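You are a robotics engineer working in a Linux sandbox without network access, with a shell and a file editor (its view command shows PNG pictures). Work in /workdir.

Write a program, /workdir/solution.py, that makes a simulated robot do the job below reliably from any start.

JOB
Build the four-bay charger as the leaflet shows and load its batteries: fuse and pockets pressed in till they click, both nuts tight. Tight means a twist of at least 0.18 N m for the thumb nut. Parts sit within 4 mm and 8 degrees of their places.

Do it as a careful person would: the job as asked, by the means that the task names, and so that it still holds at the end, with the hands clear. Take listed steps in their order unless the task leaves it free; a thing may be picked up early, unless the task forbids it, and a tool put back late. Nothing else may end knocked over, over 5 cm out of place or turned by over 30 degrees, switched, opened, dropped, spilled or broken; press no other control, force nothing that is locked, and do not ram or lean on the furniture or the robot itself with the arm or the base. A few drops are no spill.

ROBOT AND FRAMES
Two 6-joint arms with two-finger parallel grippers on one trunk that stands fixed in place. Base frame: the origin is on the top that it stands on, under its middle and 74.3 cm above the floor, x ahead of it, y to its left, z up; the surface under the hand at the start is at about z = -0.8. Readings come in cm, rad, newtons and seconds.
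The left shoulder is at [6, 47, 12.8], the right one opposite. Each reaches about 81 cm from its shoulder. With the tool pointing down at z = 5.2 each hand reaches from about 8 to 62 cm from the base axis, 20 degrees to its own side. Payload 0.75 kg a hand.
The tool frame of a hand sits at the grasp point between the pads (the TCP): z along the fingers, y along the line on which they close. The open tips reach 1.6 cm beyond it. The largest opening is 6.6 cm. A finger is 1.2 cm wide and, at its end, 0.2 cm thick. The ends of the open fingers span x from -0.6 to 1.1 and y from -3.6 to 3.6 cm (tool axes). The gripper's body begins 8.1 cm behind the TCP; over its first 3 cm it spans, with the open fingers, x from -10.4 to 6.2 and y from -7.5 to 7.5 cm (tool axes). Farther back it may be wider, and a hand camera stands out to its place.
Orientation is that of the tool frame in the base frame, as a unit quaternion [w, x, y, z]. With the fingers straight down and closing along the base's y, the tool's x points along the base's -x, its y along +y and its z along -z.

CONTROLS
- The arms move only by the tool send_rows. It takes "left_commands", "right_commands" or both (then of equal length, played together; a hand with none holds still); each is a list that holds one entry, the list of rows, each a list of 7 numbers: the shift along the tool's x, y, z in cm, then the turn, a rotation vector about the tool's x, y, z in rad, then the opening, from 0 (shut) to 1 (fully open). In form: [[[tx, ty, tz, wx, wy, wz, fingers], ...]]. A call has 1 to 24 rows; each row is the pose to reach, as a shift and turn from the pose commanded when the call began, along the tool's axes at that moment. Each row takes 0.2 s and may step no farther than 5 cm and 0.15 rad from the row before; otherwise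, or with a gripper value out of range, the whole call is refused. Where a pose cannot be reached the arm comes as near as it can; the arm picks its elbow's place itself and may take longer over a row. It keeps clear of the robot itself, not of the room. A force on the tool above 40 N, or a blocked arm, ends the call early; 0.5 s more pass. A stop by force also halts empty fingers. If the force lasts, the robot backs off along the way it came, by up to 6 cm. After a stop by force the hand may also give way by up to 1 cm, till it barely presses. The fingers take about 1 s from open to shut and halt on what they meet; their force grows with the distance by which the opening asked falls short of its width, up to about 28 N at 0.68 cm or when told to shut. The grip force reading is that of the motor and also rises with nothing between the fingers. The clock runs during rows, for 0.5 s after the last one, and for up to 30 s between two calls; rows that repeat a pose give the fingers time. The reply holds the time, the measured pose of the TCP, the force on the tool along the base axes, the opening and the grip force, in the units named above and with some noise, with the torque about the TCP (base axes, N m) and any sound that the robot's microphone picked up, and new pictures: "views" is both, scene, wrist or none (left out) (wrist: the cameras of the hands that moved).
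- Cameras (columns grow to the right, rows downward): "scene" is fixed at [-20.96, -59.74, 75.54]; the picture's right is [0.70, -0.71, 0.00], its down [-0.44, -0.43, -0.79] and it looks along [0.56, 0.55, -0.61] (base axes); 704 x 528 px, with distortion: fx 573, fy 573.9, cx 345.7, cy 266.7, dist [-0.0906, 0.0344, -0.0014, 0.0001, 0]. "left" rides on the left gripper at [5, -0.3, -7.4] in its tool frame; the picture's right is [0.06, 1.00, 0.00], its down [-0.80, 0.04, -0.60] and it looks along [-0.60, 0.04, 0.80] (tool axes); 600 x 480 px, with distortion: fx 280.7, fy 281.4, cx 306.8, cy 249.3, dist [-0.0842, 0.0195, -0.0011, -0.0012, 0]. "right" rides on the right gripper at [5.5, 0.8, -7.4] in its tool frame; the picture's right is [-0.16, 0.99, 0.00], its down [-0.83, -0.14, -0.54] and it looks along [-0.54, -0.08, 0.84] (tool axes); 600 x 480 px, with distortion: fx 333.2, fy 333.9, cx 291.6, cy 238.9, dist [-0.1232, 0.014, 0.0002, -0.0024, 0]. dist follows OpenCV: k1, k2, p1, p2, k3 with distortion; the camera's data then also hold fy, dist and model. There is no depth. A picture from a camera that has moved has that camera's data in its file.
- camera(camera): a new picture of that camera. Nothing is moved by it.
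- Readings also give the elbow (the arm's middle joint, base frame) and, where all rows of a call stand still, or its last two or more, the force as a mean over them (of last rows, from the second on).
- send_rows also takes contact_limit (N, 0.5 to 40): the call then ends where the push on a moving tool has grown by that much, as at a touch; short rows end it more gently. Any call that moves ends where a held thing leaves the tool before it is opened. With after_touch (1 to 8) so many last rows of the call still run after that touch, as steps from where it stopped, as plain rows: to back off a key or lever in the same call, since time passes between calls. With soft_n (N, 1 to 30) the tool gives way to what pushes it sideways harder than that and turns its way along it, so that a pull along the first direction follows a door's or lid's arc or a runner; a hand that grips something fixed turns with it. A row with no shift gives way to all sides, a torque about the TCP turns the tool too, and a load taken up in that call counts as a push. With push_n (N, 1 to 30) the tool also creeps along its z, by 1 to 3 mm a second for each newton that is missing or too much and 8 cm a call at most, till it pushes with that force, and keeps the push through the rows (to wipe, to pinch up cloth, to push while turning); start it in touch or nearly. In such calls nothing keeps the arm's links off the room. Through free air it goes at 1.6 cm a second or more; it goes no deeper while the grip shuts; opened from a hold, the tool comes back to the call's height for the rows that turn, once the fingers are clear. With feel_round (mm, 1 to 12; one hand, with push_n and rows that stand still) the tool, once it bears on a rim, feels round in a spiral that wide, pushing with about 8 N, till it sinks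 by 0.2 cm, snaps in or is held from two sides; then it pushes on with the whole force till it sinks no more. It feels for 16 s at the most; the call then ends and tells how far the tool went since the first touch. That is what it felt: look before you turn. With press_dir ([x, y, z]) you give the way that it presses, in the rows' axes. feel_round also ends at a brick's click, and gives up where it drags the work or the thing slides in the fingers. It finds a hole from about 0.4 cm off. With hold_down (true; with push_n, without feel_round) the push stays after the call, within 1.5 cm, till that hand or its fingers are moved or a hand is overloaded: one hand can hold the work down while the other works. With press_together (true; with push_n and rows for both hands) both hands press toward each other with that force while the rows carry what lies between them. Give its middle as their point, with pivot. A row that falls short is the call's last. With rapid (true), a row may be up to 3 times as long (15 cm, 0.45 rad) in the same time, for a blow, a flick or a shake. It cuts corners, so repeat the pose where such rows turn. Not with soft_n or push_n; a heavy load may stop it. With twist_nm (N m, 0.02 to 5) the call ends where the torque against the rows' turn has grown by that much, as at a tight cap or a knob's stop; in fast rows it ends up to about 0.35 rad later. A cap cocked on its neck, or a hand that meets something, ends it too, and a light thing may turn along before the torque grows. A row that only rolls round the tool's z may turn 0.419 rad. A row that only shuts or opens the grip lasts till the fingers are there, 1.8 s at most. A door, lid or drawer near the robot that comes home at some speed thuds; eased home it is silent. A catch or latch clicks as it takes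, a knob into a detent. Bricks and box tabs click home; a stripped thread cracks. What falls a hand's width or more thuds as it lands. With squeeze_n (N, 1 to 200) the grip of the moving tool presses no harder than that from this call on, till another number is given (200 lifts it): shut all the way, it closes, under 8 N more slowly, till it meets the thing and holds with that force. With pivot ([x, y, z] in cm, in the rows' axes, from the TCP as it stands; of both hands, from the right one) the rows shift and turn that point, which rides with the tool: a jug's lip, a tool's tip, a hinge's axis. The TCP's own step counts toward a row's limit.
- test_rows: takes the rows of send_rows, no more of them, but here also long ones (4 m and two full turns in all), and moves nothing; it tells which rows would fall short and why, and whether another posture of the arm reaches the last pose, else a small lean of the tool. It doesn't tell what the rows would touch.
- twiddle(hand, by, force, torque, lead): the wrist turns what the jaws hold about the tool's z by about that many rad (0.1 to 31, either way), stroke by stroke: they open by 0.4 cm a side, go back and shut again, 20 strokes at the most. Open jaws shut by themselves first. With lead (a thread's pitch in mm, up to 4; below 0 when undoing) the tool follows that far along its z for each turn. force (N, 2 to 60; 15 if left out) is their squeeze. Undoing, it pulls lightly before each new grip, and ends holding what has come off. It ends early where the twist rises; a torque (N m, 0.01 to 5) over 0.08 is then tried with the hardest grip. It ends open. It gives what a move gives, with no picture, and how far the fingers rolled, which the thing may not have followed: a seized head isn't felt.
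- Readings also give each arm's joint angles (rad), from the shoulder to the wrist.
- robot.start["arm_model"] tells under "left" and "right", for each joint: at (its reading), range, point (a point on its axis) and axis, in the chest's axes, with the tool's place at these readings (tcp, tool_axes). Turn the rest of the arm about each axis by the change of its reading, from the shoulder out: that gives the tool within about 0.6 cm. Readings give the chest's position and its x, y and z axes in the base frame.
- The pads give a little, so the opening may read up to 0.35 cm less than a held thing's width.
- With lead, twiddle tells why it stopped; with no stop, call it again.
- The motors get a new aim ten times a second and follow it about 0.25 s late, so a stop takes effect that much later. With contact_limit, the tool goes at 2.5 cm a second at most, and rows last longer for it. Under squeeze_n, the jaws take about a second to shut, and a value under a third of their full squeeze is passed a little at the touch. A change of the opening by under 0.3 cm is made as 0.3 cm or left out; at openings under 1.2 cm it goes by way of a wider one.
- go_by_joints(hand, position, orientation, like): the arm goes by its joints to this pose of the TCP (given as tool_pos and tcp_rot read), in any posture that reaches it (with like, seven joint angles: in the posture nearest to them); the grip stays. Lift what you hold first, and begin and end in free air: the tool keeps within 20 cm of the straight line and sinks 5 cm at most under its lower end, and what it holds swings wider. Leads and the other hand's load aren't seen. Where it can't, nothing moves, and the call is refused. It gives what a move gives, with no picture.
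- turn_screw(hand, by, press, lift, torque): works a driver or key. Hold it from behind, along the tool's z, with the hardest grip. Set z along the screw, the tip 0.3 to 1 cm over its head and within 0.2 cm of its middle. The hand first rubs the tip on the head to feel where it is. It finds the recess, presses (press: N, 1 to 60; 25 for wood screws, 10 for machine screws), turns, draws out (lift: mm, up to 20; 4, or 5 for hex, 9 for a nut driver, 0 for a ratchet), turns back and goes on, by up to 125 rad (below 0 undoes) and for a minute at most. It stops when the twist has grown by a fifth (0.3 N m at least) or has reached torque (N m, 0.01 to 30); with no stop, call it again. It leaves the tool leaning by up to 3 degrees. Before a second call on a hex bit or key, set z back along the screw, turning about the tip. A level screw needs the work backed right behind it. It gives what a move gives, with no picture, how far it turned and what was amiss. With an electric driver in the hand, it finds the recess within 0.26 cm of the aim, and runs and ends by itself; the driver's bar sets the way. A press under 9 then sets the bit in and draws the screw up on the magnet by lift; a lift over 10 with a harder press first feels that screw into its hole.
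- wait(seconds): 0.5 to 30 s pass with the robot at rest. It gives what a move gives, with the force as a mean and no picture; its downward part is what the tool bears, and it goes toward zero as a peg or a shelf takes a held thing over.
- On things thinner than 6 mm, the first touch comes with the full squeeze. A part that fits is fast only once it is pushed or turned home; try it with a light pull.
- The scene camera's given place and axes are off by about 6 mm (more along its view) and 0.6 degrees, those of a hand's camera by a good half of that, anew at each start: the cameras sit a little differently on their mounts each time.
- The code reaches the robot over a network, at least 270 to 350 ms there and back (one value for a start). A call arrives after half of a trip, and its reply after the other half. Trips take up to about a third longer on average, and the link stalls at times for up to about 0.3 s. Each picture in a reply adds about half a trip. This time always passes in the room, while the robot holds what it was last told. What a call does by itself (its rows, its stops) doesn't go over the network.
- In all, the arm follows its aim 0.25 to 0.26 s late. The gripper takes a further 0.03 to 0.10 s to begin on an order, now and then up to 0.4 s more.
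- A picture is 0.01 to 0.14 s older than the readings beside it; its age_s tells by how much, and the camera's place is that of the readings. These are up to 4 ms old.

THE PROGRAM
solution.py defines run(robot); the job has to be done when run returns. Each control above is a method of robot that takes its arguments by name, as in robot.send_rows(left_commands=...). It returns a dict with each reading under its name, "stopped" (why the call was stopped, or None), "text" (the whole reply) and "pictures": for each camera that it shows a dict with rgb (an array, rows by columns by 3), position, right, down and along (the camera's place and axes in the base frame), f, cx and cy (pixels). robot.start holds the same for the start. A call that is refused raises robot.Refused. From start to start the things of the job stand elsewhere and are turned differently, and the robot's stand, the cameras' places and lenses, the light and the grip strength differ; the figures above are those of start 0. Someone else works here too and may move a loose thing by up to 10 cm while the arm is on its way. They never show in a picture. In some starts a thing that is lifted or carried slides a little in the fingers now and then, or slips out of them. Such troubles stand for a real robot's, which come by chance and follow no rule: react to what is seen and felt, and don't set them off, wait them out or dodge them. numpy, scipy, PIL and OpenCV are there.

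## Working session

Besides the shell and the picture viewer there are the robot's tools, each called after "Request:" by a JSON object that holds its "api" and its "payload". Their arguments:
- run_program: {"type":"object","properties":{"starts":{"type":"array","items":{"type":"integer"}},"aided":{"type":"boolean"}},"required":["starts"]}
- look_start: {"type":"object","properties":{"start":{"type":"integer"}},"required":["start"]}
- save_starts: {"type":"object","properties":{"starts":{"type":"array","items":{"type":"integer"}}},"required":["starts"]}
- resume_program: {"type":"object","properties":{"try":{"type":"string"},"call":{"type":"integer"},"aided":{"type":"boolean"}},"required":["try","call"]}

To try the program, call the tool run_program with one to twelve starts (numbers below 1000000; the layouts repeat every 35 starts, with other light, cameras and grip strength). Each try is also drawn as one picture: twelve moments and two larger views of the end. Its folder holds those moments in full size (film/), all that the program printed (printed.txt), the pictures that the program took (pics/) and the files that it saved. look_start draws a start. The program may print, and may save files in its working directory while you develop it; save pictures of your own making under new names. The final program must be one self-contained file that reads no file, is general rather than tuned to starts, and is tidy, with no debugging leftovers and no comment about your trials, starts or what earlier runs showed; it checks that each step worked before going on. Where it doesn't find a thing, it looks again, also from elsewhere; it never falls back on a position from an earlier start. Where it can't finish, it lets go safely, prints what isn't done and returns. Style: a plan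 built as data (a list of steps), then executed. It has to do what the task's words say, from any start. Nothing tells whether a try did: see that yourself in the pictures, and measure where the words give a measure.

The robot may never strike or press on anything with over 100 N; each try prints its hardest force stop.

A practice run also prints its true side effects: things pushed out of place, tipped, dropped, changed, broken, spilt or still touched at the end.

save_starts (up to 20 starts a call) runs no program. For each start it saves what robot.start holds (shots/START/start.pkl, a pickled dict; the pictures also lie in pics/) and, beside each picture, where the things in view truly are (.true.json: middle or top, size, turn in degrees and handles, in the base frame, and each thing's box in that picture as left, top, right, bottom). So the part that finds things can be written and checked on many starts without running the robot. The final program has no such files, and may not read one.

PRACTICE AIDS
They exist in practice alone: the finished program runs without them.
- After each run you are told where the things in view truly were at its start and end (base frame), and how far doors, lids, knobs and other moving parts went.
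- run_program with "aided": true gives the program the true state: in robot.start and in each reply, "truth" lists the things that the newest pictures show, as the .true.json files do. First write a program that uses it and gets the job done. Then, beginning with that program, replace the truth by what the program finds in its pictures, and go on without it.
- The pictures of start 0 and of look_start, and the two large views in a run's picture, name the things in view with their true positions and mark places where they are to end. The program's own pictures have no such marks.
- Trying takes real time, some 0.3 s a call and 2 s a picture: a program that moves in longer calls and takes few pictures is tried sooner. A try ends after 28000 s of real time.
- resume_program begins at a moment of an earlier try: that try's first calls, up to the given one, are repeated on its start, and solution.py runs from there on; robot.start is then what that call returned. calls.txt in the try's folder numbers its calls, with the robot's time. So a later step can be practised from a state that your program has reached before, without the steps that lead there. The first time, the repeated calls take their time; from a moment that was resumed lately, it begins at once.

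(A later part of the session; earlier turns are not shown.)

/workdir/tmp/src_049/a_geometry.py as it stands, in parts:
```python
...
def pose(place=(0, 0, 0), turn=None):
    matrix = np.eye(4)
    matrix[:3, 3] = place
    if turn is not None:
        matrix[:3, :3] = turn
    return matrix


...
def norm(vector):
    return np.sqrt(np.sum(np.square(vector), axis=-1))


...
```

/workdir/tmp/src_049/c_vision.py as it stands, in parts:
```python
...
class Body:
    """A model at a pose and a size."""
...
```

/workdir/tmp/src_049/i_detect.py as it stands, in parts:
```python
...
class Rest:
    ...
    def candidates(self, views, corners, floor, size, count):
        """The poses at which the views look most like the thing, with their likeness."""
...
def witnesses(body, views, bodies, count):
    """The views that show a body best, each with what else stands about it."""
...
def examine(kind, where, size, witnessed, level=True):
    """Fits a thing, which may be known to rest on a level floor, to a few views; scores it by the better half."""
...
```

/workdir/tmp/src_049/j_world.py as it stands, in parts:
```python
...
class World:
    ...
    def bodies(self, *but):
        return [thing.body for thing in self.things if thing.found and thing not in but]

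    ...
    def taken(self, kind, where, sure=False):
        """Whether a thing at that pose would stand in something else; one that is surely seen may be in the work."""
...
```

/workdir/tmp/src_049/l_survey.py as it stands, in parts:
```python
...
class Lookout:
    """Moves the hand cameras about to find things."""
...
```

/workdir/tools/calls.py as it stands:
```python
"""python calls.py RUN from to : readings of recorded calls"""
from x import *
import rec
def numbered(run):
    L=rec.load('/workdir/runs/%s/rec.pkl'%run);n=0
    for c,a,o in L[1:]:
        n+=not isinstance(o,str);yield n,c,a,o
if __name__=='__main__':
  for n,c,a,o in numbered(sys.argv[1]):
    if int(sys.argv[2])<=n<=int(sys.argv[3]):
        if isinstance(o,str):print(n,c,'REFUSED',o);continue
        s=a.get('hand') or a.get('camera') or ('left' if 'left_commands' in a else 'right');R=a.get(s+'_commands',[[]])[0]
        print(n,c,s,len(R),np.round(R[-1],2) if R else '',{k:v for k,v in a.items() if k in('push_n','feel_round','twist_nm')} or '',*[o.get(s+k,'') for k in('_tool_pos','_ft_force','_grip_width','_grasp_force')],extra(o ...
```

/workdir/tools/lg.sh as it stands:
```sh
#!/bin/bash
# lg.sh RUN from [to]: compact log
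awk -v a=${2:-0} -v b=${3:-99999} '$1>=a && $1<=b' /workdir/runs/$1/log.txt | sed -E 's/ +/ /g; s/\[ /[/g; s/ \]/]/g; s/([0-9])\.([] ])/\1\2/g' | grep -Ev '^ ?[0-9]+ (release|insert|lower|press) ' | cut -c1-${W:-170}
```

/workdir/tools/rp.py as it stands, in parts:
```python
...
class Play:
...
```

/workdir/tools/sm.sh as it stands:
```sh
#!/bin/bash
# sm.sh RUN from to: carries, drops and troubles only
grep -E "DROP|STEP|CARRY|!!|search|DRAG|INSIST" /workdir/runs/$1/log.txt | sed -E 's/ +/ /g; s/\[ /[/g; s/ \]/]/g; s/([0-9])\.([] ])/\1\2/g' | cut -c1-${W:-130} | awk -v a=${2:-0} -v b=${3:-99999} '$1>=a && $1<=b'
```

```bash
cd /workdir/tools; W=130 ./lg.sh 049_start79 1060 1078 | uniq -f1; python3 calls.py 049_start79 1071 1076 | cut -c1-150; W=130 ./lg.sh 049_start73 1230 1270 | grep -v "cover ok" | uniq -f1;  python3 calls.py 049_start73 1241 1245 | cut -c1-250; python3 calls.py 049_start73 1263 1265 | cut -c1-150; ./sm.sh 049_start73 1560 1700; ./sm.sh 049_start74 220 660
```

```text
1060 sight l pocket ok 0.70 n372 s1.4 [-1.4 0.2 2.3 0.5 -0.3 0.1] 
1061 settle 0 0.113
1063 dip 0.46 
1065 grasp [0.1 0 -0.3 0 0.4 -0] w3.02
1067 sight l pocket ok 0.85 n230 s1.6 [1.6 1.5 0.6 0.3 0.4 -0.3] 
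1071 sight l pocket ok 0.87 n231 s0.5 [-0 0.1 0.1 0.1 -0 0.4] 
1074 dip 0.51 [4.2 -0.8 -0.2 -0.6 0.6 1] F[-2 -2 26] w3.02
1075 dip 0.30 [4 -1.4 -0 -0.5 0.9 1.7] F[-4 -1 32] w3.02
1078 CARRY pocket left final from [31 41] tilt 53 38 w2.15 cost 6.1
1071 camera left 0       
1072 send_rows left 5 [ 1.64  0.24  1.55 -0.01 -0.    0.01  0.  ]  [33.53, 40.65, 4.77] [0.4, -1.6, 2.0] 3.02 31.7 
1073 send_rows left 4 [ 1.    0.    0.63  0.01 -0.    0.    0.  ]  [33.43, 40.64, 3.99] [-2.1, -1.0, 13.2] 3.02 31.6 
1074 send_rows left 4 [ 0.35  0.14  0.45 -0.01 -0.02  0.01  0.  ]  [33.46, 40.6, 3.99] [-2.3, -1.6, 26.2] 3.02 32.3 
1075 send_rows left 3 [ 0.21  0.08  0.26 -0.   -0.01  0.01  0.  ]  [33.46, 40.65, 3.97] [-3.9, -1.1, 31.8] 3.02 32.1 
1076 send_rows left 1 [-1.17 -0.35 -1.26  0.03  0.01 -0.03  0.  ]  [33.46, 40.64, 3.99] [-1.1, -0.3, 4.1] 3.02 32.1 
1230 DROP pocket [24 44 6]
1233 !! The pocket: it slipped in the fingers.
1234 LAY_DOWN
1244 >> send_rows left hand out of reach, approached as far as the arm can: row 10 (row 10: the arm would meet the robot's body; s
1244 !! One view is left out: the left arm does not get there.
1249 search 0.81 [26 46 1] [0 1 0] T[4 2 -2] t90 | 0.81 [26 46 1] [0 1 0] T[4 2 -2] t90
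1249 CARRY pocket left via [26 49] from [25 47] tilt 45 45 w3.69 cost 11.4
1252 sight l pocket ok 0.66 n349 s1.1 [-1.5 0.3 1 0.5 -0.1 -0.1] T[3 0 -1] t90
1253 settle 0 0.067
1256 grasp [0.6 0 -0.4 -0 0 -0] w3.38
1258 sight l pocket ok 0.83 n378 s1.5 [0.7 1.1 0.4 -1.2 -0.3 -0.4] T[4 1 -1] t88
1261 sight l pocket ok 0.81 n383 s0.5 [-0.3 -0.1 0 -0.2 0.1 0.4] T[3 3 0] t90
1264 dip 0.36 [2.4 -0.7 1.2 -0.5 0.2 1] F[-5 -3 29] w3.38
1267 CARRY pocket left final from [26 49] tilt 53 38 w2.44 cost 5.8
1241 camera left 0       
1242 send_rows left 14 [-21.08   3.74   1.14  -0.14   0.81   1.37   1.  ]  [30.68, 34.41, 14.75] [-3.2, 3.6, -0.7] 6.6 0.1 
1243 camera left 0       
1244 send_rows left 10 [-12.01 -17.24   0.82  -0.09  -0.06  -1.04   1.  ]  [14.04, 45.53, 18.12] [2.2, -2.0, 1.8] 6.6 0.0 left hand out of reach, approached as far as the arm can: row 10 (row 10: the arm would meet the robot's body; short by 0.3 cm a
1245 send_rows left 14 [-2.61  6.88  0.2  -0.46  0.25  1.49  1.  ]  [20.16, 41.82, 17.26] [0.4, -1.0, 2.2] 6.6 0.0 
1263 send_rows left 4 [ 0.72 -0.    0.93 -0.   -0.   -0.01  0.  ]  [26.29, 48.11, 5.22] [-1.1, -2.9, 11.5] 3.38 33.3 
1264 send_rows left 3 [ 0.19  0.14  0.34 -0.01 -0.01  0.01  0.  ]  [26.32, 48.16, 5.2] [-5.4, -3.0, 28.9] 3.38 32.4 
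1265 send_rows left 1 [-0.4  -0.42 -0.81  0.03  0.   -0.01  0.  ]  [26.32, 48.16, 5.21] [-1.8, 1.6, 2.5] 3.38 33.2 
1580 STEP 16
1580 CARRY pack right via [17 1] from [45 -23] tilt 22 22 w6.35 cost 12.6
1611 CARRY pack left final from [17 1] tilt 0 0 w1.57 cost 3.1
1645 STEP 17
1645 !! The pack: no grip brings it to its seat.
1645 CARRY pack right via [15 -5] from [50 -23] tilt 45 45 w6.35 cost 15.6
1673 CARRY pack left final from [15 -5] tilt 15 15 w1.57 cost 3.8
1699 STEP 18
1699 !! The pack: no grip brings it to its seat.
1699 !! The pack: no grip brings it to its seat.
1699 !! The pack: no grip brings it to its seat.
 229 STEP 4
 229 !! The power supply: it is not to be found.
 303 search 0.50 [21 -2 1] [0 0 -1] | 0.29 [18 -0 4] [0.4 -0.1 -0.9] 
 303 !! The power supply: no grip brings it to its seat.
 303 !! The power supply: no grip brings it to its seat.
 320 search 0.48 [22 -1 1] [-0 -0 -1] | 0.27 [21 -7 4] [0.9 0.3 -0.1] 
 320 !! The power supply: no grip brings it to its seat.
 320 !! The power supply: no grip brings it to its seat.
 320 DRAG
 412 search 0.52 [21 -2 0] [-0 -0 -1] | 0.35 [20 -0 3] [-0 0 -1] 
 412 !! The power supply: no grip brings it to its seat.
 430 search 0.50 [21 -1 1] [-0 -0 -1] | 0.33 [21 -2 2] [-0 -0 -1] 
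 430 CARRY power supply left via [29 40] from [21 -1] tilt 30 60 w3.95 cost 14.2
 438 !! The power supply: the fingers did not get hold of it.
 471 search 0.77 [21 -1 -2] [0 0 -1] | 0.06 [37 -16 1] [0 0 1] 
 471 CARRY power supply left via [28 38] from [21 -1] tilt 30 60 w3.95 cost 14.3
 476 !! The power supply: the fingers came down on something.
 493 CARRY power supply right via [16 -19] from [21 -1] tilt 22 68 w3.95 cost 14.3
 498 !! The power supply: it is not where it was.
 589 search 0.60 [3 28 1] [0 0 1] T[0 1 0] t0 | 0.26 [21 -4 3] [1 -0 -0] 
 589 CARRY power supply left final from [3 28] tilt 8 7 w3.95 cost 3.5
 598 !! The power supply: the fingers did not get hold of it.
 615 search 0.80 [7 24 1] [0 0 1] T[0 1 0] t0 | 0.80 [7 24 1] [0 0 1] T[0 1 0] t0
 615 DRAG
 641 search 0.77 [9 22 1] [-0 0 1] T[-1 1 1] t0 | 0.77 [9 22 1] [-0 0 1] T[-1 1 1] t0
 641 CARRY power supply left final from [9 22] tilt 0 0 w3.95 cost 3.2
```

```bash
cd /workdir/tools; cat ../src/h_views.py; python3 shots.py 049_start74 3.2 27.4 1 9 0 300
```

```text
# --------------------------------------------------------------------------
# Choosing where to look from
# --------------------------------------------------------------------------

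def frames_along(directions, rolls):
    """Rotation matrices whose z axes are the given directions."""
    across = unit(np.cross(Y + 1e-6, directions))
    return np.stack([across, np.cross(directions, across), directions], -1) @ spins(2, rolls)


class Window:
    """The part of a hand camera's picture that its fingers leave free."""

    CELL = 6

    def __init__(self, arm, blockers):
        self.lens = arm.lens
        columns, rows = np.meshgrid(*(np.arange(self.CELL / 2, side, self.CELL) for side in self.lens.extent))
        self.rays = self.lens.rays(np.stack([columns, rows], -1))
        free = cast(blockers, self.rays.reshape(-1, 3))[3].reshape(rows.shape) < 0
        self.room = ndimage.distance_transform_edt(np.pad(free, 1))[1:-1, 1:-1].astype(np.float32) * self.CELL

    def margins(self, points):
        """How many pixels inside the free part the points (in the camera's frame) appear."""
        pixels = self.lens.project(points)
        cells = np.clip(pixels // self.CELL, 0, np.array(self.room.shape[::-1]) - 1).astype(int)
        shown = self.lens.holds(pixels) & (points[..., 2] > 0.5 * norm(points))
        return self.room[cells[..., 1], cells[..., 0]] * shown


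def viewpoints(arm, window, targets, distances, slant, clutter, count=1500):
    """Random joint angles, clear of the clutter, at which the camera has one of the targets in view."""
    random = arm.rig.random
    rays = random.choice(window.rays[window.room > 0.5 * window.room.max()], count)
    tilt, bearing = slant * np.sqrt(random.random(count)), random.uniform(0, 2 * math.pi, count)
    away = np.stack([np.sin(tilt) * np.cos(bearing), np.sin(tilt) * np.sin(bearing), np.cos(tilt)], 1)
    cameras = np.tile(np.eye(4), (count, 1, 1))
    cameras[:, :3, :3] = (frames_along(-away, random.uniform(0, 2 * math.pi, count))
                          @ np.swapaxes(frames_along(rays, np.zeros(count)), 1, 2))
    cameras[:, :3, 3] = random.choice(targets, count) + away * random.uniform(*distances, (count, 1))
    angles = arm.chain.solve(cameras @ inverse(arm.camera.local.value))
    angles = angles[(arm.chain.room(angles) > 0.15) & (np.abs(angles[:, 3]) < 1.5)]
    return angles[arm.gaps(angles, clutter) > 2.5]


def in_cameras(arm, angles, points):
    """The camera's places at the joint angles, and the points in its frames there."""
    cameras = arm.chain.tool(angles) @ arm.camera.local.value
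    return cameras[:, :3, 3], (points - cameras[:, None, :3, 3]) @ cameras[:, :3, :3]


def shortest_round(start, stops):
    """The stops in an order that keeps the way short."""
    way = [start, *stops]
    for _ in range(3):
        for first, last in itertools.combinations(range(1, len(way)), 2):
            other = way[:first] + way[first:last + 1][::-1] + way[last + 1:]
            way = min(way, other, key=lambda order: stride(np.array(order[:-1]), np.array(order[1:])).sum())
    return way[1:]


def covering_views(arm, window, points, distances, clutter, count):
    """Joint angles from which the points are seen from near by and from several sides."""
    angles = viewpoints(arm, window, points, distances, 40 * DEG, clutter, 2500)
    eyes, seen = in_cameras(arm, angles, points)
    sides = unit(eyes[:, None] - points)
    worth = (window.margins(seen) > 20) * np.minimum(distances[0] * 1.2 / norm(seen), 1) ** 2 * sides[..., 2] ** 2
    novelty, covered, chosen = np.ones_like(worth), np.zeros(len(points)), []
    for _ in range(min(count, len(angles))):
        best = np.argmax((worth * novelty) @ 0.4 ** covered)
        covered += worth[best] * novelty[best]
        novelty = np.where(worth[best] > 0.3, np.minimum(novelty, norm(sides - sides[best]) / 0.5), novelty)
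        chosen.append(angles[best])
    return shortest_round(arm.joints.true, chosen)


def side_views(arm, window, points, across, clutter, screens, count):
    """Joint angles from which the points are seen past the screens at a low angle, best along `across`."""
    middle = points.mean(0)
    spans = norm(points - middle).max() + np.array([(10, 22), (22, 42)])
    angles = np.vstack([viewpoints(arm, window, [middle], span, 70 * DEG, clutter) for span in spans])
    eyes, seen = in_cameras(arm, angles, points)
    lines = points + np.linspace(0.03, 0.9, 18)[:, None, None, None] * (eyes[:, None] - points)
    shown = (screens.gaps(dots(lines)) > 0).all(0) & (window.margins(seen) > 15)
    sides, chosen = unit(eyes - middle), []
    worth = shown.mean(1) * (0.5 * norm(sides[:, :2]) + np.abs(sides @ across)) / norm(eyes - middle)
    for _ in range(min(count, np.count_nonzero(worth))):
        chosen.append(angles[worth.argmax()])
        worth = worth * np.minimum(norm(sides - sides[worth.argmax()]), 1)
    return shortest_round(arm.joints.true, chosen)
```

View /workdir/tmp/a.png

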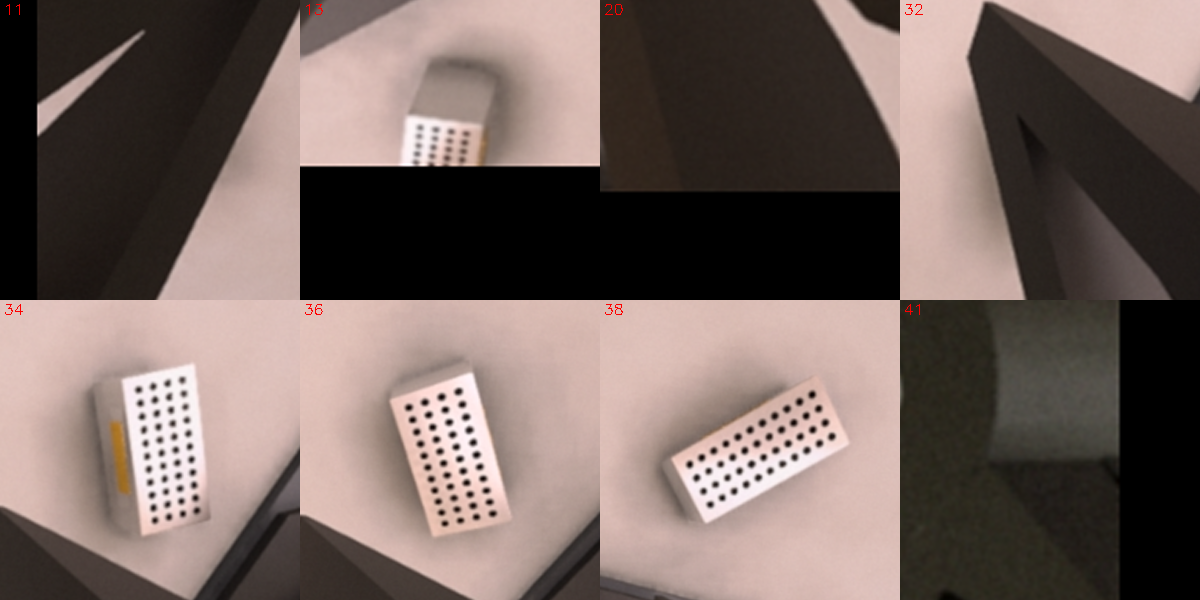

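```bash
cd /workdir/tools; cat > t_sv.py <<'E'
"""replays a run's survey; caches (L,views) in tmp/S_RUN.pkl"""
from rp import *
def survey(run):
    R=Play(run);L=Lookout(World(Rig(R)));V=[]
    g=World.map_terrain
    World.map_terrain=lambda s,v:(V.extend(v),g(s,v))
    L.survey();World.map_terrain=g;return L,V,R
E
cat > /tmp/t.py <<'E'
from t_sv import *
for run,kind,at in (('049_start74',SUPPLY,[(3.2,27.4)]),('049_start79',NUT,[(2.8,-32.9),(1.3,-20.6)])):
    L,V,R=survey(run);W=L.world
    print([t.kind.name for t in W.things if not t.found])
    C=USUAL_RESTS[kind].candidates(V,BENCH,W.floor,W.belief.size,200)
    print([(round(s,2),w[:2,3].round().tolist()) for s,w in C[:14]])
    for p in at:
      for i,(s,w) in enumerate(C):
        if norm(w[:2,3]-p)<4:
            b=Body(kind.model,w,W.belief.size);wi=witnesses(b,V,[x for x in W.bodies() if x.model is not kind.model],5);f=examine(kind,w,W.belief.size,wi)
            print(p,i,round(s,2),w[:2,3].round(1),round(math.degrees(math.atan2(w[1,0],w[0,0]))),W.taken(kind,w),len(wi),round(f.score,2),f.pose[:2,3].round(1))
E
OMP_NUM_THREADS=1 python3 - < /tmp/t.py
```

```text
['power supply']
[(0.51, [68.0, -15.0]), (0.48, [39.0, 65.0]), (0.48, [35.0, 65.0]), (0.48, [69.0, 25.0]), (0.47, [30.0, 64.0]), (0.46, [43.0, -60.0]), (0.46, [40.0, -16.0]), (0.46, [17.0, 64.0]), (0.46, [37.0, 67.0]), (0.46, [72.0, -30.0]), (0.46, [22.0, 64.0]), (0.46, [72.0, -22.0]), (0.45, [62.0, 64.0]), (0.45, [41.0, 67.0])]
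(3.2, 27.4) 47 0.42 [ 3.2 27.4] 47 False 5 0.65 [ 3.2 27.5]
(3.2, 27.4) 137 0.26 [ 6.1 28. ] 133 False 5 0.14 [ 6.1 28. ]
(3.2, 27.4) 153 0.22 [ 2.6 24.4] 133 False 5 0.12 [ 2.6 24.4]
['nut']
[(0.59, [1.0, -21.0]), (0.51, [3.0, -33.0]), (0.29, [72.0, 9.0]), (0.28, [-5.0, -43.0]), (0.22, [58.0, -2.0]), (0.2, [67.0, -12.0]), (0.2, [-5.0, -50.0]), (0.19, [-5.0, -48.0]), (0.19, [-5.0, -46.0]), (0.19, [58.0, -1.0]), (0.18, [68.0, -11.0]), (0.18, [25.0, -3.0]), (0.18, [31.0, -60.0]), (0.18, [69.0, -9.0])]
(2.8, -32.9) 1 0.51 [  2.7 -32.8] 0 False 5 0.22 [  2.7 -32.8]
(2.8, -32.9) 179 0.1 [  4.3 -33.2] 0 False 5 0.05 [  4.3 -33.2]
(1.3, -20.6) 0 0.59 [  1.4 -20.5] 0 True 5 0.67 [  1.4 -20.5]
```

```bash
cd /workdir && wc -l src/*.py && ls tools
```

```text
   207 src/a_geometry.py
   155 src/b_models.py
   302 src/c_vision.py
    84 src/d_chain.py
   149 src/e_belief.py
    96 src/f_clutter.py
   414 src/g_arm.py
    91 src/h_views.py
   245 src/i_detect.py
   111 src/i_hunt.py
   267 src/j_world.py
   232 src/k_grips.py
   123 src/l_survey.py
   501 src/m_work.py
    25 src/n_run.py
  3002 total
__pycache__
build.sh
calib.py
calls.py
ck.py
dev.py
e1.py
e_body.py
e_nut.py
ed.py
ev.sh
ex.py
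fake.py
fr.py
full.py
kin_data.py
kin_fit.py
lg.sh
m_chassis.py
m_crop.py
m_finger.py
m_ortho.py
m_pack.py
m_parts.py
m_rack.py
mont.py
ov.py
q.py
q2.py
rec.py
replay.py
rp.py
shots.py
sm.sh
stub.sh
stubx.sh
sv.py
t_all.py
t_band.py
t_body.py
t_cal.py
t_col.py
t_det.py
t_feas.py
t_fric.py
t_fu.py
t_hunt.py
t_lab.py
t_live.py
t_mark.py
t_mark2.py
t_plan.py
t_push.py
t_route.py
t_s2.py
t_seq.py
t_servo.py
t_sight.py
t_surv.py
t_sv.py
t_ter.py
t_top.py
t_up.py
t_wall.py
t_why.py
tnut.py
tr.py
tru.py
x.py
z.py
zz.py
```

```bash
cd /workdir && cat src/m_work.py
```

```text
# --------------------------------------------------------------------------
# The plan, and fitting one part
# --------------------------------------------------------------------------

@dataclass(frozen=True)
class Step:
    """One part: its kind, what it goes onto, its seat there, the seat's depth, and how it is made fast."""
    kind: Kind
    base: Kind
    seat: tuple
    depth: float
    fastening: str = "lower"
    approach: float = 2.5    # cm above the rim from which it comes straight down
    which: int = 0           # which one of the bases of that kind
    lean: float = 6.0        # degrees by which it may lean in its seat
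    stand: "Step" = None     # where it can be stood for a new grip, if it cannot stand on the bench


PLAN = [
    *(Step(CARD, CHASSIS, (*seat, PLATE), 0.97) for seat in CARD_SEATS),
    Step(SUPPLY, CHASSIS, (*SUPPLY_SEAT, PLATE), 0.76),
    Step(CAPACITOR, CHASSIS, (*CAPACITOR_SEAT, PLATE), 0.89),
    Step(FAN, CHASSIS, (*FAN_SEAT, PLATE), 0.96),
    Step(FUSE, CHASSIS, (*FUSE_SEAT, PLATE), 1.17, "press", stand=Step(FUSE, HOLDER, (0, 0, RACK_FLOOR), 1.0, lean=18)),
    Step(COVER, CHASSIS, (0, 0, PLATE), 1.3, approach=7.5),
    *(Step(NUT, STUD, (0, 0, 0), 1.3, "screw", 3.8, which) for which in range(len(STUDS))),
    *(Step(POCKET, COVER, (*bay, COVER_TOP - POCKET_FOOT), POCKET_FOOT, "press") for bay in BAYS),
    *(Step(PACK, COVER, (*bay, COVER_TOP - POCKET_FOOT + POCKET_FLOOR), 2.17) for bay in BAYS),
]


class Fitting:
    """Carries out one step of the plan."""

    TRIES = 30
    UPRIGHT = 18 * DEG
    EMPTY = 0.08   # cm between fingers that hold nothing
    TIGHT = 0.3    # N m on a nut; the job's 0.18 and a margin for the friction in the reading
    THREAD = 20    # rad that a nut turns at the least from the stud's tip to its seat
    PLAY = spread((0.1, 0.04, 0.1), (1, 2, 1))      # how a thing may sit in the fingers that have just shut on it
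    SLIDE = spread((0.15, 0.01, 0.15), (0.3, 3, 0.3))     # how it may have slid there since the last look
    NUDGE = spread((0.15, 0.15, 0), (0, 0, 0.7))    # how the work may have slid on the bench

    def __init__(self, lookout, step):
        self.lookout, self.world, self.rig, self.step = lookout, lookout.world, lookout.rig, step
        self.base = self.world.present(step.base)[step.which]
        self.thing = self.move = self.arm = self.watcher = self.doubted = None
        self.shunned, self.clicks, self.work_lost, self.spun = [], self.rig.clicks, False, 0.0
        self.setbacks = self.misses = 0    # in all, and since the thing was last moved

    # ---- where things are

    @property
    def seat(self):
        return self.base.pose @ pose(np.array(self.step.seat) * self.rig.belief.size)

    @property
    def rim(self):
        return self.step.depth * self.rig.belief.size

    @property
    def target(self):
        return self.seat if self.move.final else self.move.target

    @property
    def height(self):
        return self.thing.pose[2, 3] - self.target[2, 3]

    @property
    def foot(self):
        """The middle of the held thing's underside, in the tool's frame."""
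        return self.thing.frame.local.value[:3, 3]

    @property
    def heel(self):
        """How far above the seat the highest point of the thing's underside is."""
        shell = self.thing.kind.shell
        return self.thing.body.points(shell[shell[:, 2] < 0.01])[:, 2].max() - self.seat[2, 3]

    @property
    def straight(self):
        return angle(self.thing.pose[:3, 2], Z) < self.step.lean * DEG

    @property
    def upright(self):
        return angle(self.move.grip[:3, 2], -Z) < self.UPRIGHT

    @property
    def entered(self):
        offset = between(nearest_twin(self.thing, self.seat), self.thing.pose)
        return (norm(offset[:2]) < min(0.2 * self.thing.body.radius, 0.6) and -1 < offset[2] < self.rim - 0.17
                and norm(offset[3:]) < 30 * DEG)

    @property
    def seated(self):
        return norm(between(self.seat, self.thing.pose)[:3]) < 0.3 and self.straight and self.heel < 0.45

    @property
    def work(self):
        return self.world.work if self.base.fitted else self.base

    @property
    def footing(self):
        """The frame by which the work stands on the bench."""
        return (self.world.chassis if self.base.fitted else self.base).frame

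    @property
    def loose(self):
        return [thing for thing in self.world.present(self.step.kind) if not thing.fitted]

    @property
    def hemmed_in(self):
        return self.misses > 4 and self.loose and not (self.arm and (self.arm.held or self.entered))

    @property
    def steepest(self):
        """How far the fingers may lean at the seat: a nut is turned, and a started part pressed home, from above."""
        if self.step.fastening == "screw":
            return 4 * DEG
        return self.UPRIGHT if self.step.fastening == "press" and self.thing and self.entered else STEEPEST

    def above(self, height):
        """The tool's pose at which the held thing is so far above its target."""
        return shifted(self.target, height * Z) @ inverse(self.thing.frame.local.value)

    def opening_at(self, tool):
        """The opening that leaves the fingers most room between the thing and its neighbours."""
        clutter = self.world.clutter(but=self.thing)
        openings = np.minimum(self.move.width + np.array([2.0, 1.6, 1.2, 0.9, 0.7]), FULL_OPENING)
        return max(openings, key=lambda opening: round(min(
            (opening - self.move.width) / 2, clutter.gaps(placed_balls(tool, self.arm.hand_balls(opening))).min()), 1))

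    def views(self):
        return [arm.look() for arm in (self.watcher, self.arm) if arm]

    def sees(self, views, thing, leniency=0.0):
        """In how many of the views the thing is found where it should be; the cover's edges are faint."""
        least, fewest = {COVER: (0.33, 25), STUD: (0.55, 10), NUT: (0.42, 12)}.get(thing.kind, (0.42, 25))
        return sum(bool(self.world.sight(view, thing, least - leniency, fewest)) for view in views)

    def sees_load(self, views, slid=1.0):
        for wider, leniency in ((slid, 0.0), (9, 0.09)):
            self.thing.frame.loosen(wider * self.SLIDE, self.arm.tool.pose @ pose(PINCH))
            if self.sees(views, self.thing, leniency):
                return True
        return False

    def look_at_load(self, views, slid=1.0):
        if not self.sees_load(views, slid):
            raise Trouble("it is not to be seen in the fingers")

    def sees_work(self, views):
        self.work_lost = not self.sees(views[::-1], self.work) and self.step.kind is not COVER
        if self.base.kind is STUD and self.arm.held and not self.work_lost:
            self.sees(views, self.base)
        return not self.work_lost

    def look_at_work(self, views):
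        if not self.sees_work(views):
            raise Trouble("the work is not where it was")

    def look_at_both(self, slid=1.0):
        views = self.views()
        self.look_at_work(views)
        self.look_at_load(views, slid)

    def call_watcher(self):
        """Has the other hand look on from the side, from where a thing's height and lean show best."""
        arm, other, seated = self.arm, self.rig.other(self.arm), self.above(0)
        reserved = [arm.balls(arm.angles_for(tool)) for tool in (arm.tool.pose, seated, seated @ pose(-BACK_OFF * Z))]
        views = self.lookout.look_across(other, self.thing, 1, reserved)
        self.thing.frame.loosen(self.SLIDE, arm.tool.pose @ pose(PINCH))
        self.work_lost &= not self.sees(views, self.work)
        self.watcher = other if self.sees(views, self.thing) else None
        if not self.watcher:
            self.lookout.park(other)
        elif self.step.kind is PACK and not self.world.read_marks(self.thing, views):
            raise Trouble("it is the wrong way round")

    # ---- the parts of a carry

    def grasp(self):
        arm, thing, move = self.arm, self.thing, self.move
        arm.opening = self.opening_at(thing.pose @ move.grip)
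        self.lookout.go(arm, arm.angles_for(thing.pose @ move.grip @ pose(-BACK_OFF * Z)))
        views = [arm.look()]
        if not self.sees(views, thing):
            self.world.lose(thing)
            raise Trouble("it is not where it was")
        if self.setbacks and thing.kind.round and not self.entered and not self.world.read_marks(thing, views):
            raise Trouble("it is upside down")
        for neighbour in self.loose:
            if 0 < norm(neighbour.body.middle - thing.body.middle) < 3.2:
                self.sees(views, neighbour)
        tool = thing.pose @ move.grip
        arm.opening = self.opening_at(tool)
        near = tool @ pose(-0.6 * BACK_OFF * Z)
        arm.glide(near)
        arm.settle(arm.angles_for(near), PINCH, (arm.opening - move.width) / 8)
        arm.glide(tool, 0.5)
        if arm.tool.pose[2, 3] > tool[2, 3] + 0.6:
            raise Trouble("the fingers came down on something")
        self.shut_at(tool)
        self.seize()

    def shut_at(self, tool, tolerance=0.12):
        arm, width = self.arm, self.move.width
        short = arm.tool.pose[2, 3] - tool[2, 3]
        if short > tolerance:
            arm.dip(PINCH, short)
        arm.set_opening(0)
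        if abs(arm.width + 0.1 - width) > 0.2 + 0.06 * width:
            arm.set_opening(self.opening_at(tool))
            self.world.lose(self.thing)
            raise Trouble("the fingers did not get hold of it")

    def seize(self):
        """The fingers centre the thing and square it up; along their pads it stays as it was."""
        pinch, grip = self.arm.tool.pose @ pose(PINCH), self.move.grip @ pose(PINCH)
        offset = between(pinch, self.thing.pose @ grip) * (1, 0, 1, 0, 1, 0) + (0, 0, 0, self.move.skew / 2, 0, 0)
        play = self.PLAY + spread(0, self.move.skew / 2 / DEG)
        self.thing.frame.put(self.arm.tool, pinch @ nudge(offset) @ inverse(grip), play, pinch)
        self.arm.held, self.misses = self.thing, 0

    def lift(self):
        self.arm.glide(shifted(self.arm.tool.pose, 3 * Z), 0.5)
        self.look_at_load(self.views())

    def set_down(self):
        arm = self.arm
        self.lookout.go(arm, arm.angles_for(self.above(3)))
        self.look_at_load(self.views())
        if self.step.kind in (PACK, CARD, FAN):
            self.call_watcher()
        arm.glide(self.above(1.2), 0.5)
        arm.glide(self.above(0), 0.3)
        arm.dip(self.foot, max(self.height, 0) + 0.1)
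        if self.height > 0.3:
            arm.dip(self.foot, 0.3)
        if self.height > 0.5:
            raise Trouble("something is in the way where it was to stand")
        self.release(self.rig.belief.table)
        aside = (self.thing.pose - self.target)[:3, 3] * (1, 1, 0)
        self.thing.frame.put(self.rig.belief.table, shifted(self.target, aside), RESTING)

    def insert(self):
        """Lines the thing up over its seat and brings it past the rim."""
        arm, self.spun = self.arm, 0.0
        self.lookout.go(arm, arm.angles_for(self.above(self.rim + self.step.approach)))
        views = self.views()
        self.sees_work(views)
        seen = self.sees_load(views)
        self.call_watcher()
        if self.work_lost or not (seen or self.watcher):
            raise Trouble("it is not to be seen over its seat")

        def poise():
            return arm.poised(self.above(self.rim), self.foot, 1.0)

        arm.glide(arm.chain.tool(poise()), 0.5)
        arm.settle(poise(), self.foot, 0.08)
        self.look_at_both(0.1)
        arm.settle(poise(), self.foot, 0.04)
        self.pass_rim()
        self.footing.loosen(self.NUDGE)
        self.look_at_both()
        if not (self.entered and (self.straight or self.heel < self.rim - 0.1)):
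            raise Trouble("it came down on the rim")

    def pass_rim(self):
        """Goes down, and stirs where the thing catches.  A nut would tip in the fingers if it were pushed hard."""
        sturdy, before = self.base.kind is not STUD, self.height
        self.arm.dip(self.foot, max(before - self.rim, 0) + sturdy * max(0.4, 0.28 * self.rim))
        for stir in (0.08, 0.13, 0.2):
            if self.height > self.rim - (0.2 if sturdy else 0.35):
                depth, before = np.clip(before - self.height, 0.12, 0.35), self.height
                self.arm.dip(self.foot, depth, stir)
        if sturdy and not self.entered:
            self.arm.feel_round(8)

    def lower(self):
        self.arm.glide(self.above(-0.15), 0.3)
        if self.height > 0.2:
            self.arm.dip(self.foot, 0.4, 0.12)
        if self.height > 0.2:
            self.arm.feel_round(10)
        self.thing.fast = True

    def press(self):
        """Pushes the thing in lightly; with upright fingers, on till it clicks."""
        for force in (10, 19, 30) if self.upright else (12,):
            self.arm.push(force)
            self.thing.fast = self.rig.clicks > self.clicks
            if self.thing.fast:
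                break

    def point_at(self, tool):
        self.arm.set_opening(0)
        self.arm.glide(tool, 0.5)
        self.arm.settle(self.arm.angles_for(tool), PINCH, 0.08)

    def insist(self):
        """What did not click has slid in the fingers.  A fuse has a top on which the fingertips can press instead."""
        arm, thing = self.arm, self.thing
        if thing.kind is FUSE:
            top = self.rim + thing.kind.model.high[2] * self.rig.belief.size
            self.point_at(self.seat @ pose((top + 0.3) * Z, self.move.grip[:3, :3]) @ pose(-PINCH))
            self.press()
            arm.glide(shifted(arm.tool.pose, 3 * Z))
            arm.set_opening(FULL_OPENING / 2)
        if not thing.fast:
            if not self.lookout.study(thing, [shifted(self.seat, self.rim / 2 * Z), thing.pose]):
                self.world.lose(thing)
            raise Trouble("it did not click")

    def regrip(self, roll, point, afresh=False):
        """Takes the nut anew, with the last joint at `roll` and a point of the tool on the nut's axis."""
        arm = self.arm
        arm.set_opening(self.move.width + 1.4)
        if afresh:
            arm.glide(shifted(arm.tool.pose, 2.5 * Z))
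        if not arm.aim_known:
            arm.renew_aim()
        arm.roll(roll - arm.joints.true[5], twist_nm=0.25)
        self.footing.loosen(0.5 * self.NUDGE)
        self.sees([arm.look()], self.work)
        angles = np.append(arm.angles_for(shifted(self.seat @ self.move.grip, 0.1 * Z))[:5], roll)
        tool = arm.chain.tool(angles) @ arm.tool.local.value @ pose(-point)
        arm.glide(tool, 0.5)
        self.shut_at(tool, 0.35)

    def tighten(self, roll):
        """Turns the nut in small steps, past where the pads bite best on its rim; returns the highest twist.
        The hand first goes up, since a fingertip that is caught in the rim feels like a tight nut."""
        arm, pivot, highest = self.arm, PINCH * X, 0.0
        self.regrip(roll, pivot, afresh=True)
        for _ in range(14):
            arm.play([arm.chain.solve(arm.chain.tool(arm.aim) @ pose(pivot) @ turned(0.05 * Z) @ pose(-pivot))])
            highest = max(highest, arm.twist)
            if highest > self.TIGHT or arm.width < self.move.width - 0.3:
                break
        return highest

    def screw(self):
        """Spins the nut down stroke by stroke, and tightens it where it resists."""
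        arm, enough = self.arm, self.TIGHT
        self.let_be(self.base.frame)
        self.thing.frame.put(self.base.frame, self.seat, spread((0.03, 0.03, 0.3), 1))
        first, last = arm.free_rolls(arm.joints.true, self.world.clutter(arm, self.thing))
        for _ in range(int(55 / max(last - first, 0.8)) + 8):
            self.regrip(first, 0 * X)
            resisted = arm.roll(last - first, twist_nm=0.12)["stopped"]
            self.spun += arm.joints.true[5] - first
            if arm.width < self.move.width - 0.5:
                raise Trouble("the fingers slid off it")
            if resisted:
                twist = self.tighten(first)
                self.thing.fast = twist > enough and self.spun > self.THREAD
                if self.thing.fast:
                    break
                enough = max(enough - 0.04 * (twist > 0.15), 0.22)
        self.footing.loosen(self.NUDGE)

    def let_be(self, support):
        """From now on the thing goes with what it stands on."""
        self.thing.frame.attach(support)
        self.arm.held, self.arm.joints.load = None, 0.0

    def release(self, support):
        arm = self.arm
        self.let_be(support)
        arm.relax()
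        arm.set_opening(self.opening_at(arm.tool.pose))
        arm.glide(arm.tool.pose @ pose(-BACK_OFF * Z))

    def check(self):
        """A click or a tight thread tells that the thing sits in its seat; else looks, in doubt from several sides."""
        thing, views, felt = self.thing, self.views(), self.seated
        if thing.fast and self.step.fastening != "lower":
            self.sees(views[::-1], self.work)
            thing.frame.put(self.base.frame, nearest_twin(thing, self.seat), spread(0.05, 0.5))
            thing.fitted = True
            return
        lean = 0.67 * self.step.lean / thing.kind.model.radius
        thing.frame.loosen(spread((0.07, 0.07, 0.2 if self.watcher else 0.07), lean))
        self.look_at_work(views)
        if self.sees(views, thing) < len(views) or thing.fast and not (self.seated and (felt or self.watcher)):
            if not self.lookout.study(thing, [self.seat, thing.pose]):
                self.world.lose(thing)
        thing.fitted = thing.found and thing.fast and self.seated

    # ---- the whole step

    def choose(self):
        """The part that is easiest to bring to the seat, and its next carry; first of all one that could topple."""
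        lift, options = self.rim + self.step.approach, []
        loose = sorted(self.loose, key=lambda thing: thing is not self.thing)
        urgent = [thing for thing in loose if self.arm and thing is self.arm.held
                  or norm(thing.body.middle - self.seat[:3, 3]) < thing.body.radius + 3]
        for thing in urgent[:1] or loose:
            started = thing is self.thing and self.entered
            seats = nearest_twin(thing, self.seat)[None] if started else self.seat @ thing.kind.twins
            move = Planner(self.world, thing, self.shunned).plan(seats, lift, self.steepest)
            if math.isinf(move.cost) and self.setbacks > 1:
                move = Planner(self.world, thing, self.shunned, askew=True).plan(seats, lift, self.steepest)
            options += [(move, thing)] * math.isfinite(move.cost)
            if thing is self.thing and move.cost < Planner.HOPELESS:
                break
        if not options:
            self.doubted = loose[0] if loose and self.setbacks % 3 == 2 else None
            raise Trouble("no grip brings it to its seat" if loose else "it is not to be found")
        self.move, self.thing = min(options, key=lambda option: option[0].cost + 8 * self.world.in_slot(option[1]))
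        self.arm = self.move.arm
        if self.move.final:
            twin = inverse(self.move.target) @ self.seat
            self.thing.frame.relabel(twin)
            self.move.grip = inverse(twin) @ self.move.grip

    def carry(self):
        self.watcher = None
        self.choose()
        stand = self.step.stand
        if self.move.cost > Planner.HOPELESS and stand and self.world.present(stand.base) and not self.arm.held:
            Fitting(self.lookout, stand).run()
            self.thing.fast = self.thing.fitted = False
            return
        if not self.arm.held:
            self.grasp()
            if not (self.move.final and self.entered):
                self.lift()
        if not self.move.final:
            self.set_down()
            return
        if not self.entered:
            self.insert()
        getattr(self, self.step.fastening)()
        self.release(self.base.frame)
        if self.step.fastening == "press" and self.upright and not self.thing.fast:
            self.insist()
        self.check()

    def lay_down(self):
        """Lowers what is held, however it sits in the fingers, till it touches a free part of the bench."""
        arm = self.arm
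        if arm.width > self.EMPTY:
            self.lookout.go(arm, arm.angles_for(Planner(self.world, self.thing).lay_by(arm)))
            arm.touch_down()
            self.release(self.rig.belief.table)
        self.let_be(self.rig.belief.table)
        self.world.lose(self.thing)

    def drag(self):
        """Drags a thing that the fingers do not get at into the open."""
        self.misses, self.thing = 0, min(self.loose, key=lambda thing: thing is not self.thing)
        self.arm, tool, way = Planner(self.world, self.thing).drag()
        self.arm.opening = FULL_OPENING / 2
        self.lookout.go(self.arm, self.arm.angles_for(shifted(tool, BACK_OFF * Z)))
        before = self.thing.body.middle
        if self.sees([self.arm.look()], self.thing, 0.05):
            self.point_at(shifted(tool, self.thing.body.middle - before))
            self.arm.push(4, way)
        self.world.lose(self.thing)
        self.recover()

    def recover(self):
        """Gets the hands clear, and finds again whatever has gone astray."""
        arm, thing, doubted, self.doubted = self.arm, self.doubted or self.thing, self.doubted, None
        if arm:
            self.work_lost |= norm(arm.tool.pose[:3, 3] - self.footing.pose[:3, 3]) < 16
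            self.lookout.withdraw(arm, thing)
        if arm and arm.held:
            if doubted or arm.width < self.EMPTY or not (self.sees_load([arm.look()])
                                                         or self.lookout.study(thing, [thing.pose])):
                self.lay_down()
        elif doubted:
            self.world.lose(thing)
        if self.work_lost and self.base.fitted:
            self.lookout.find_work()
        elif self.work_lost:
            self.footing.loosen(SHOVED)
        self.work_lost = False
        if thing and not thing.found or not self.loose:
            least = max(SURE - 0.03 * self.setbacks, DOUBTFUL - 0.03)
            seats = [Fitting(self.lookout, step).seat for step in PLAN if step.kind is self.step.kind]
            self.lookout.find(self.step.kind, thing and thing.body.middle, least, seats)

    def run(self):
        """Carries and recovers in turn; each setback makes it trust the map of unknown things a little less."""
        action = self.carry
        for _ in range(self.TRIES):
            self.world.terrain.doubt = min(0.15 * self.setbacks, 1.0)
            try:
                action()
                action = self.drag if self.hemmed_in else self.carry
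            except FAULTS as trouble:
                print(f"The {self.step.kind.name}: {trouble}.")
                self.shunned += [self.move] * bool(self.move)
                action, self.setbacks, self.misses = self.recover, self.setbacks + 1, self.misses + 1
            if self.thing and self.thing.fitted:
                return
        raise Trouble(f"the {self.step.kind.name} could not be fitted")
```

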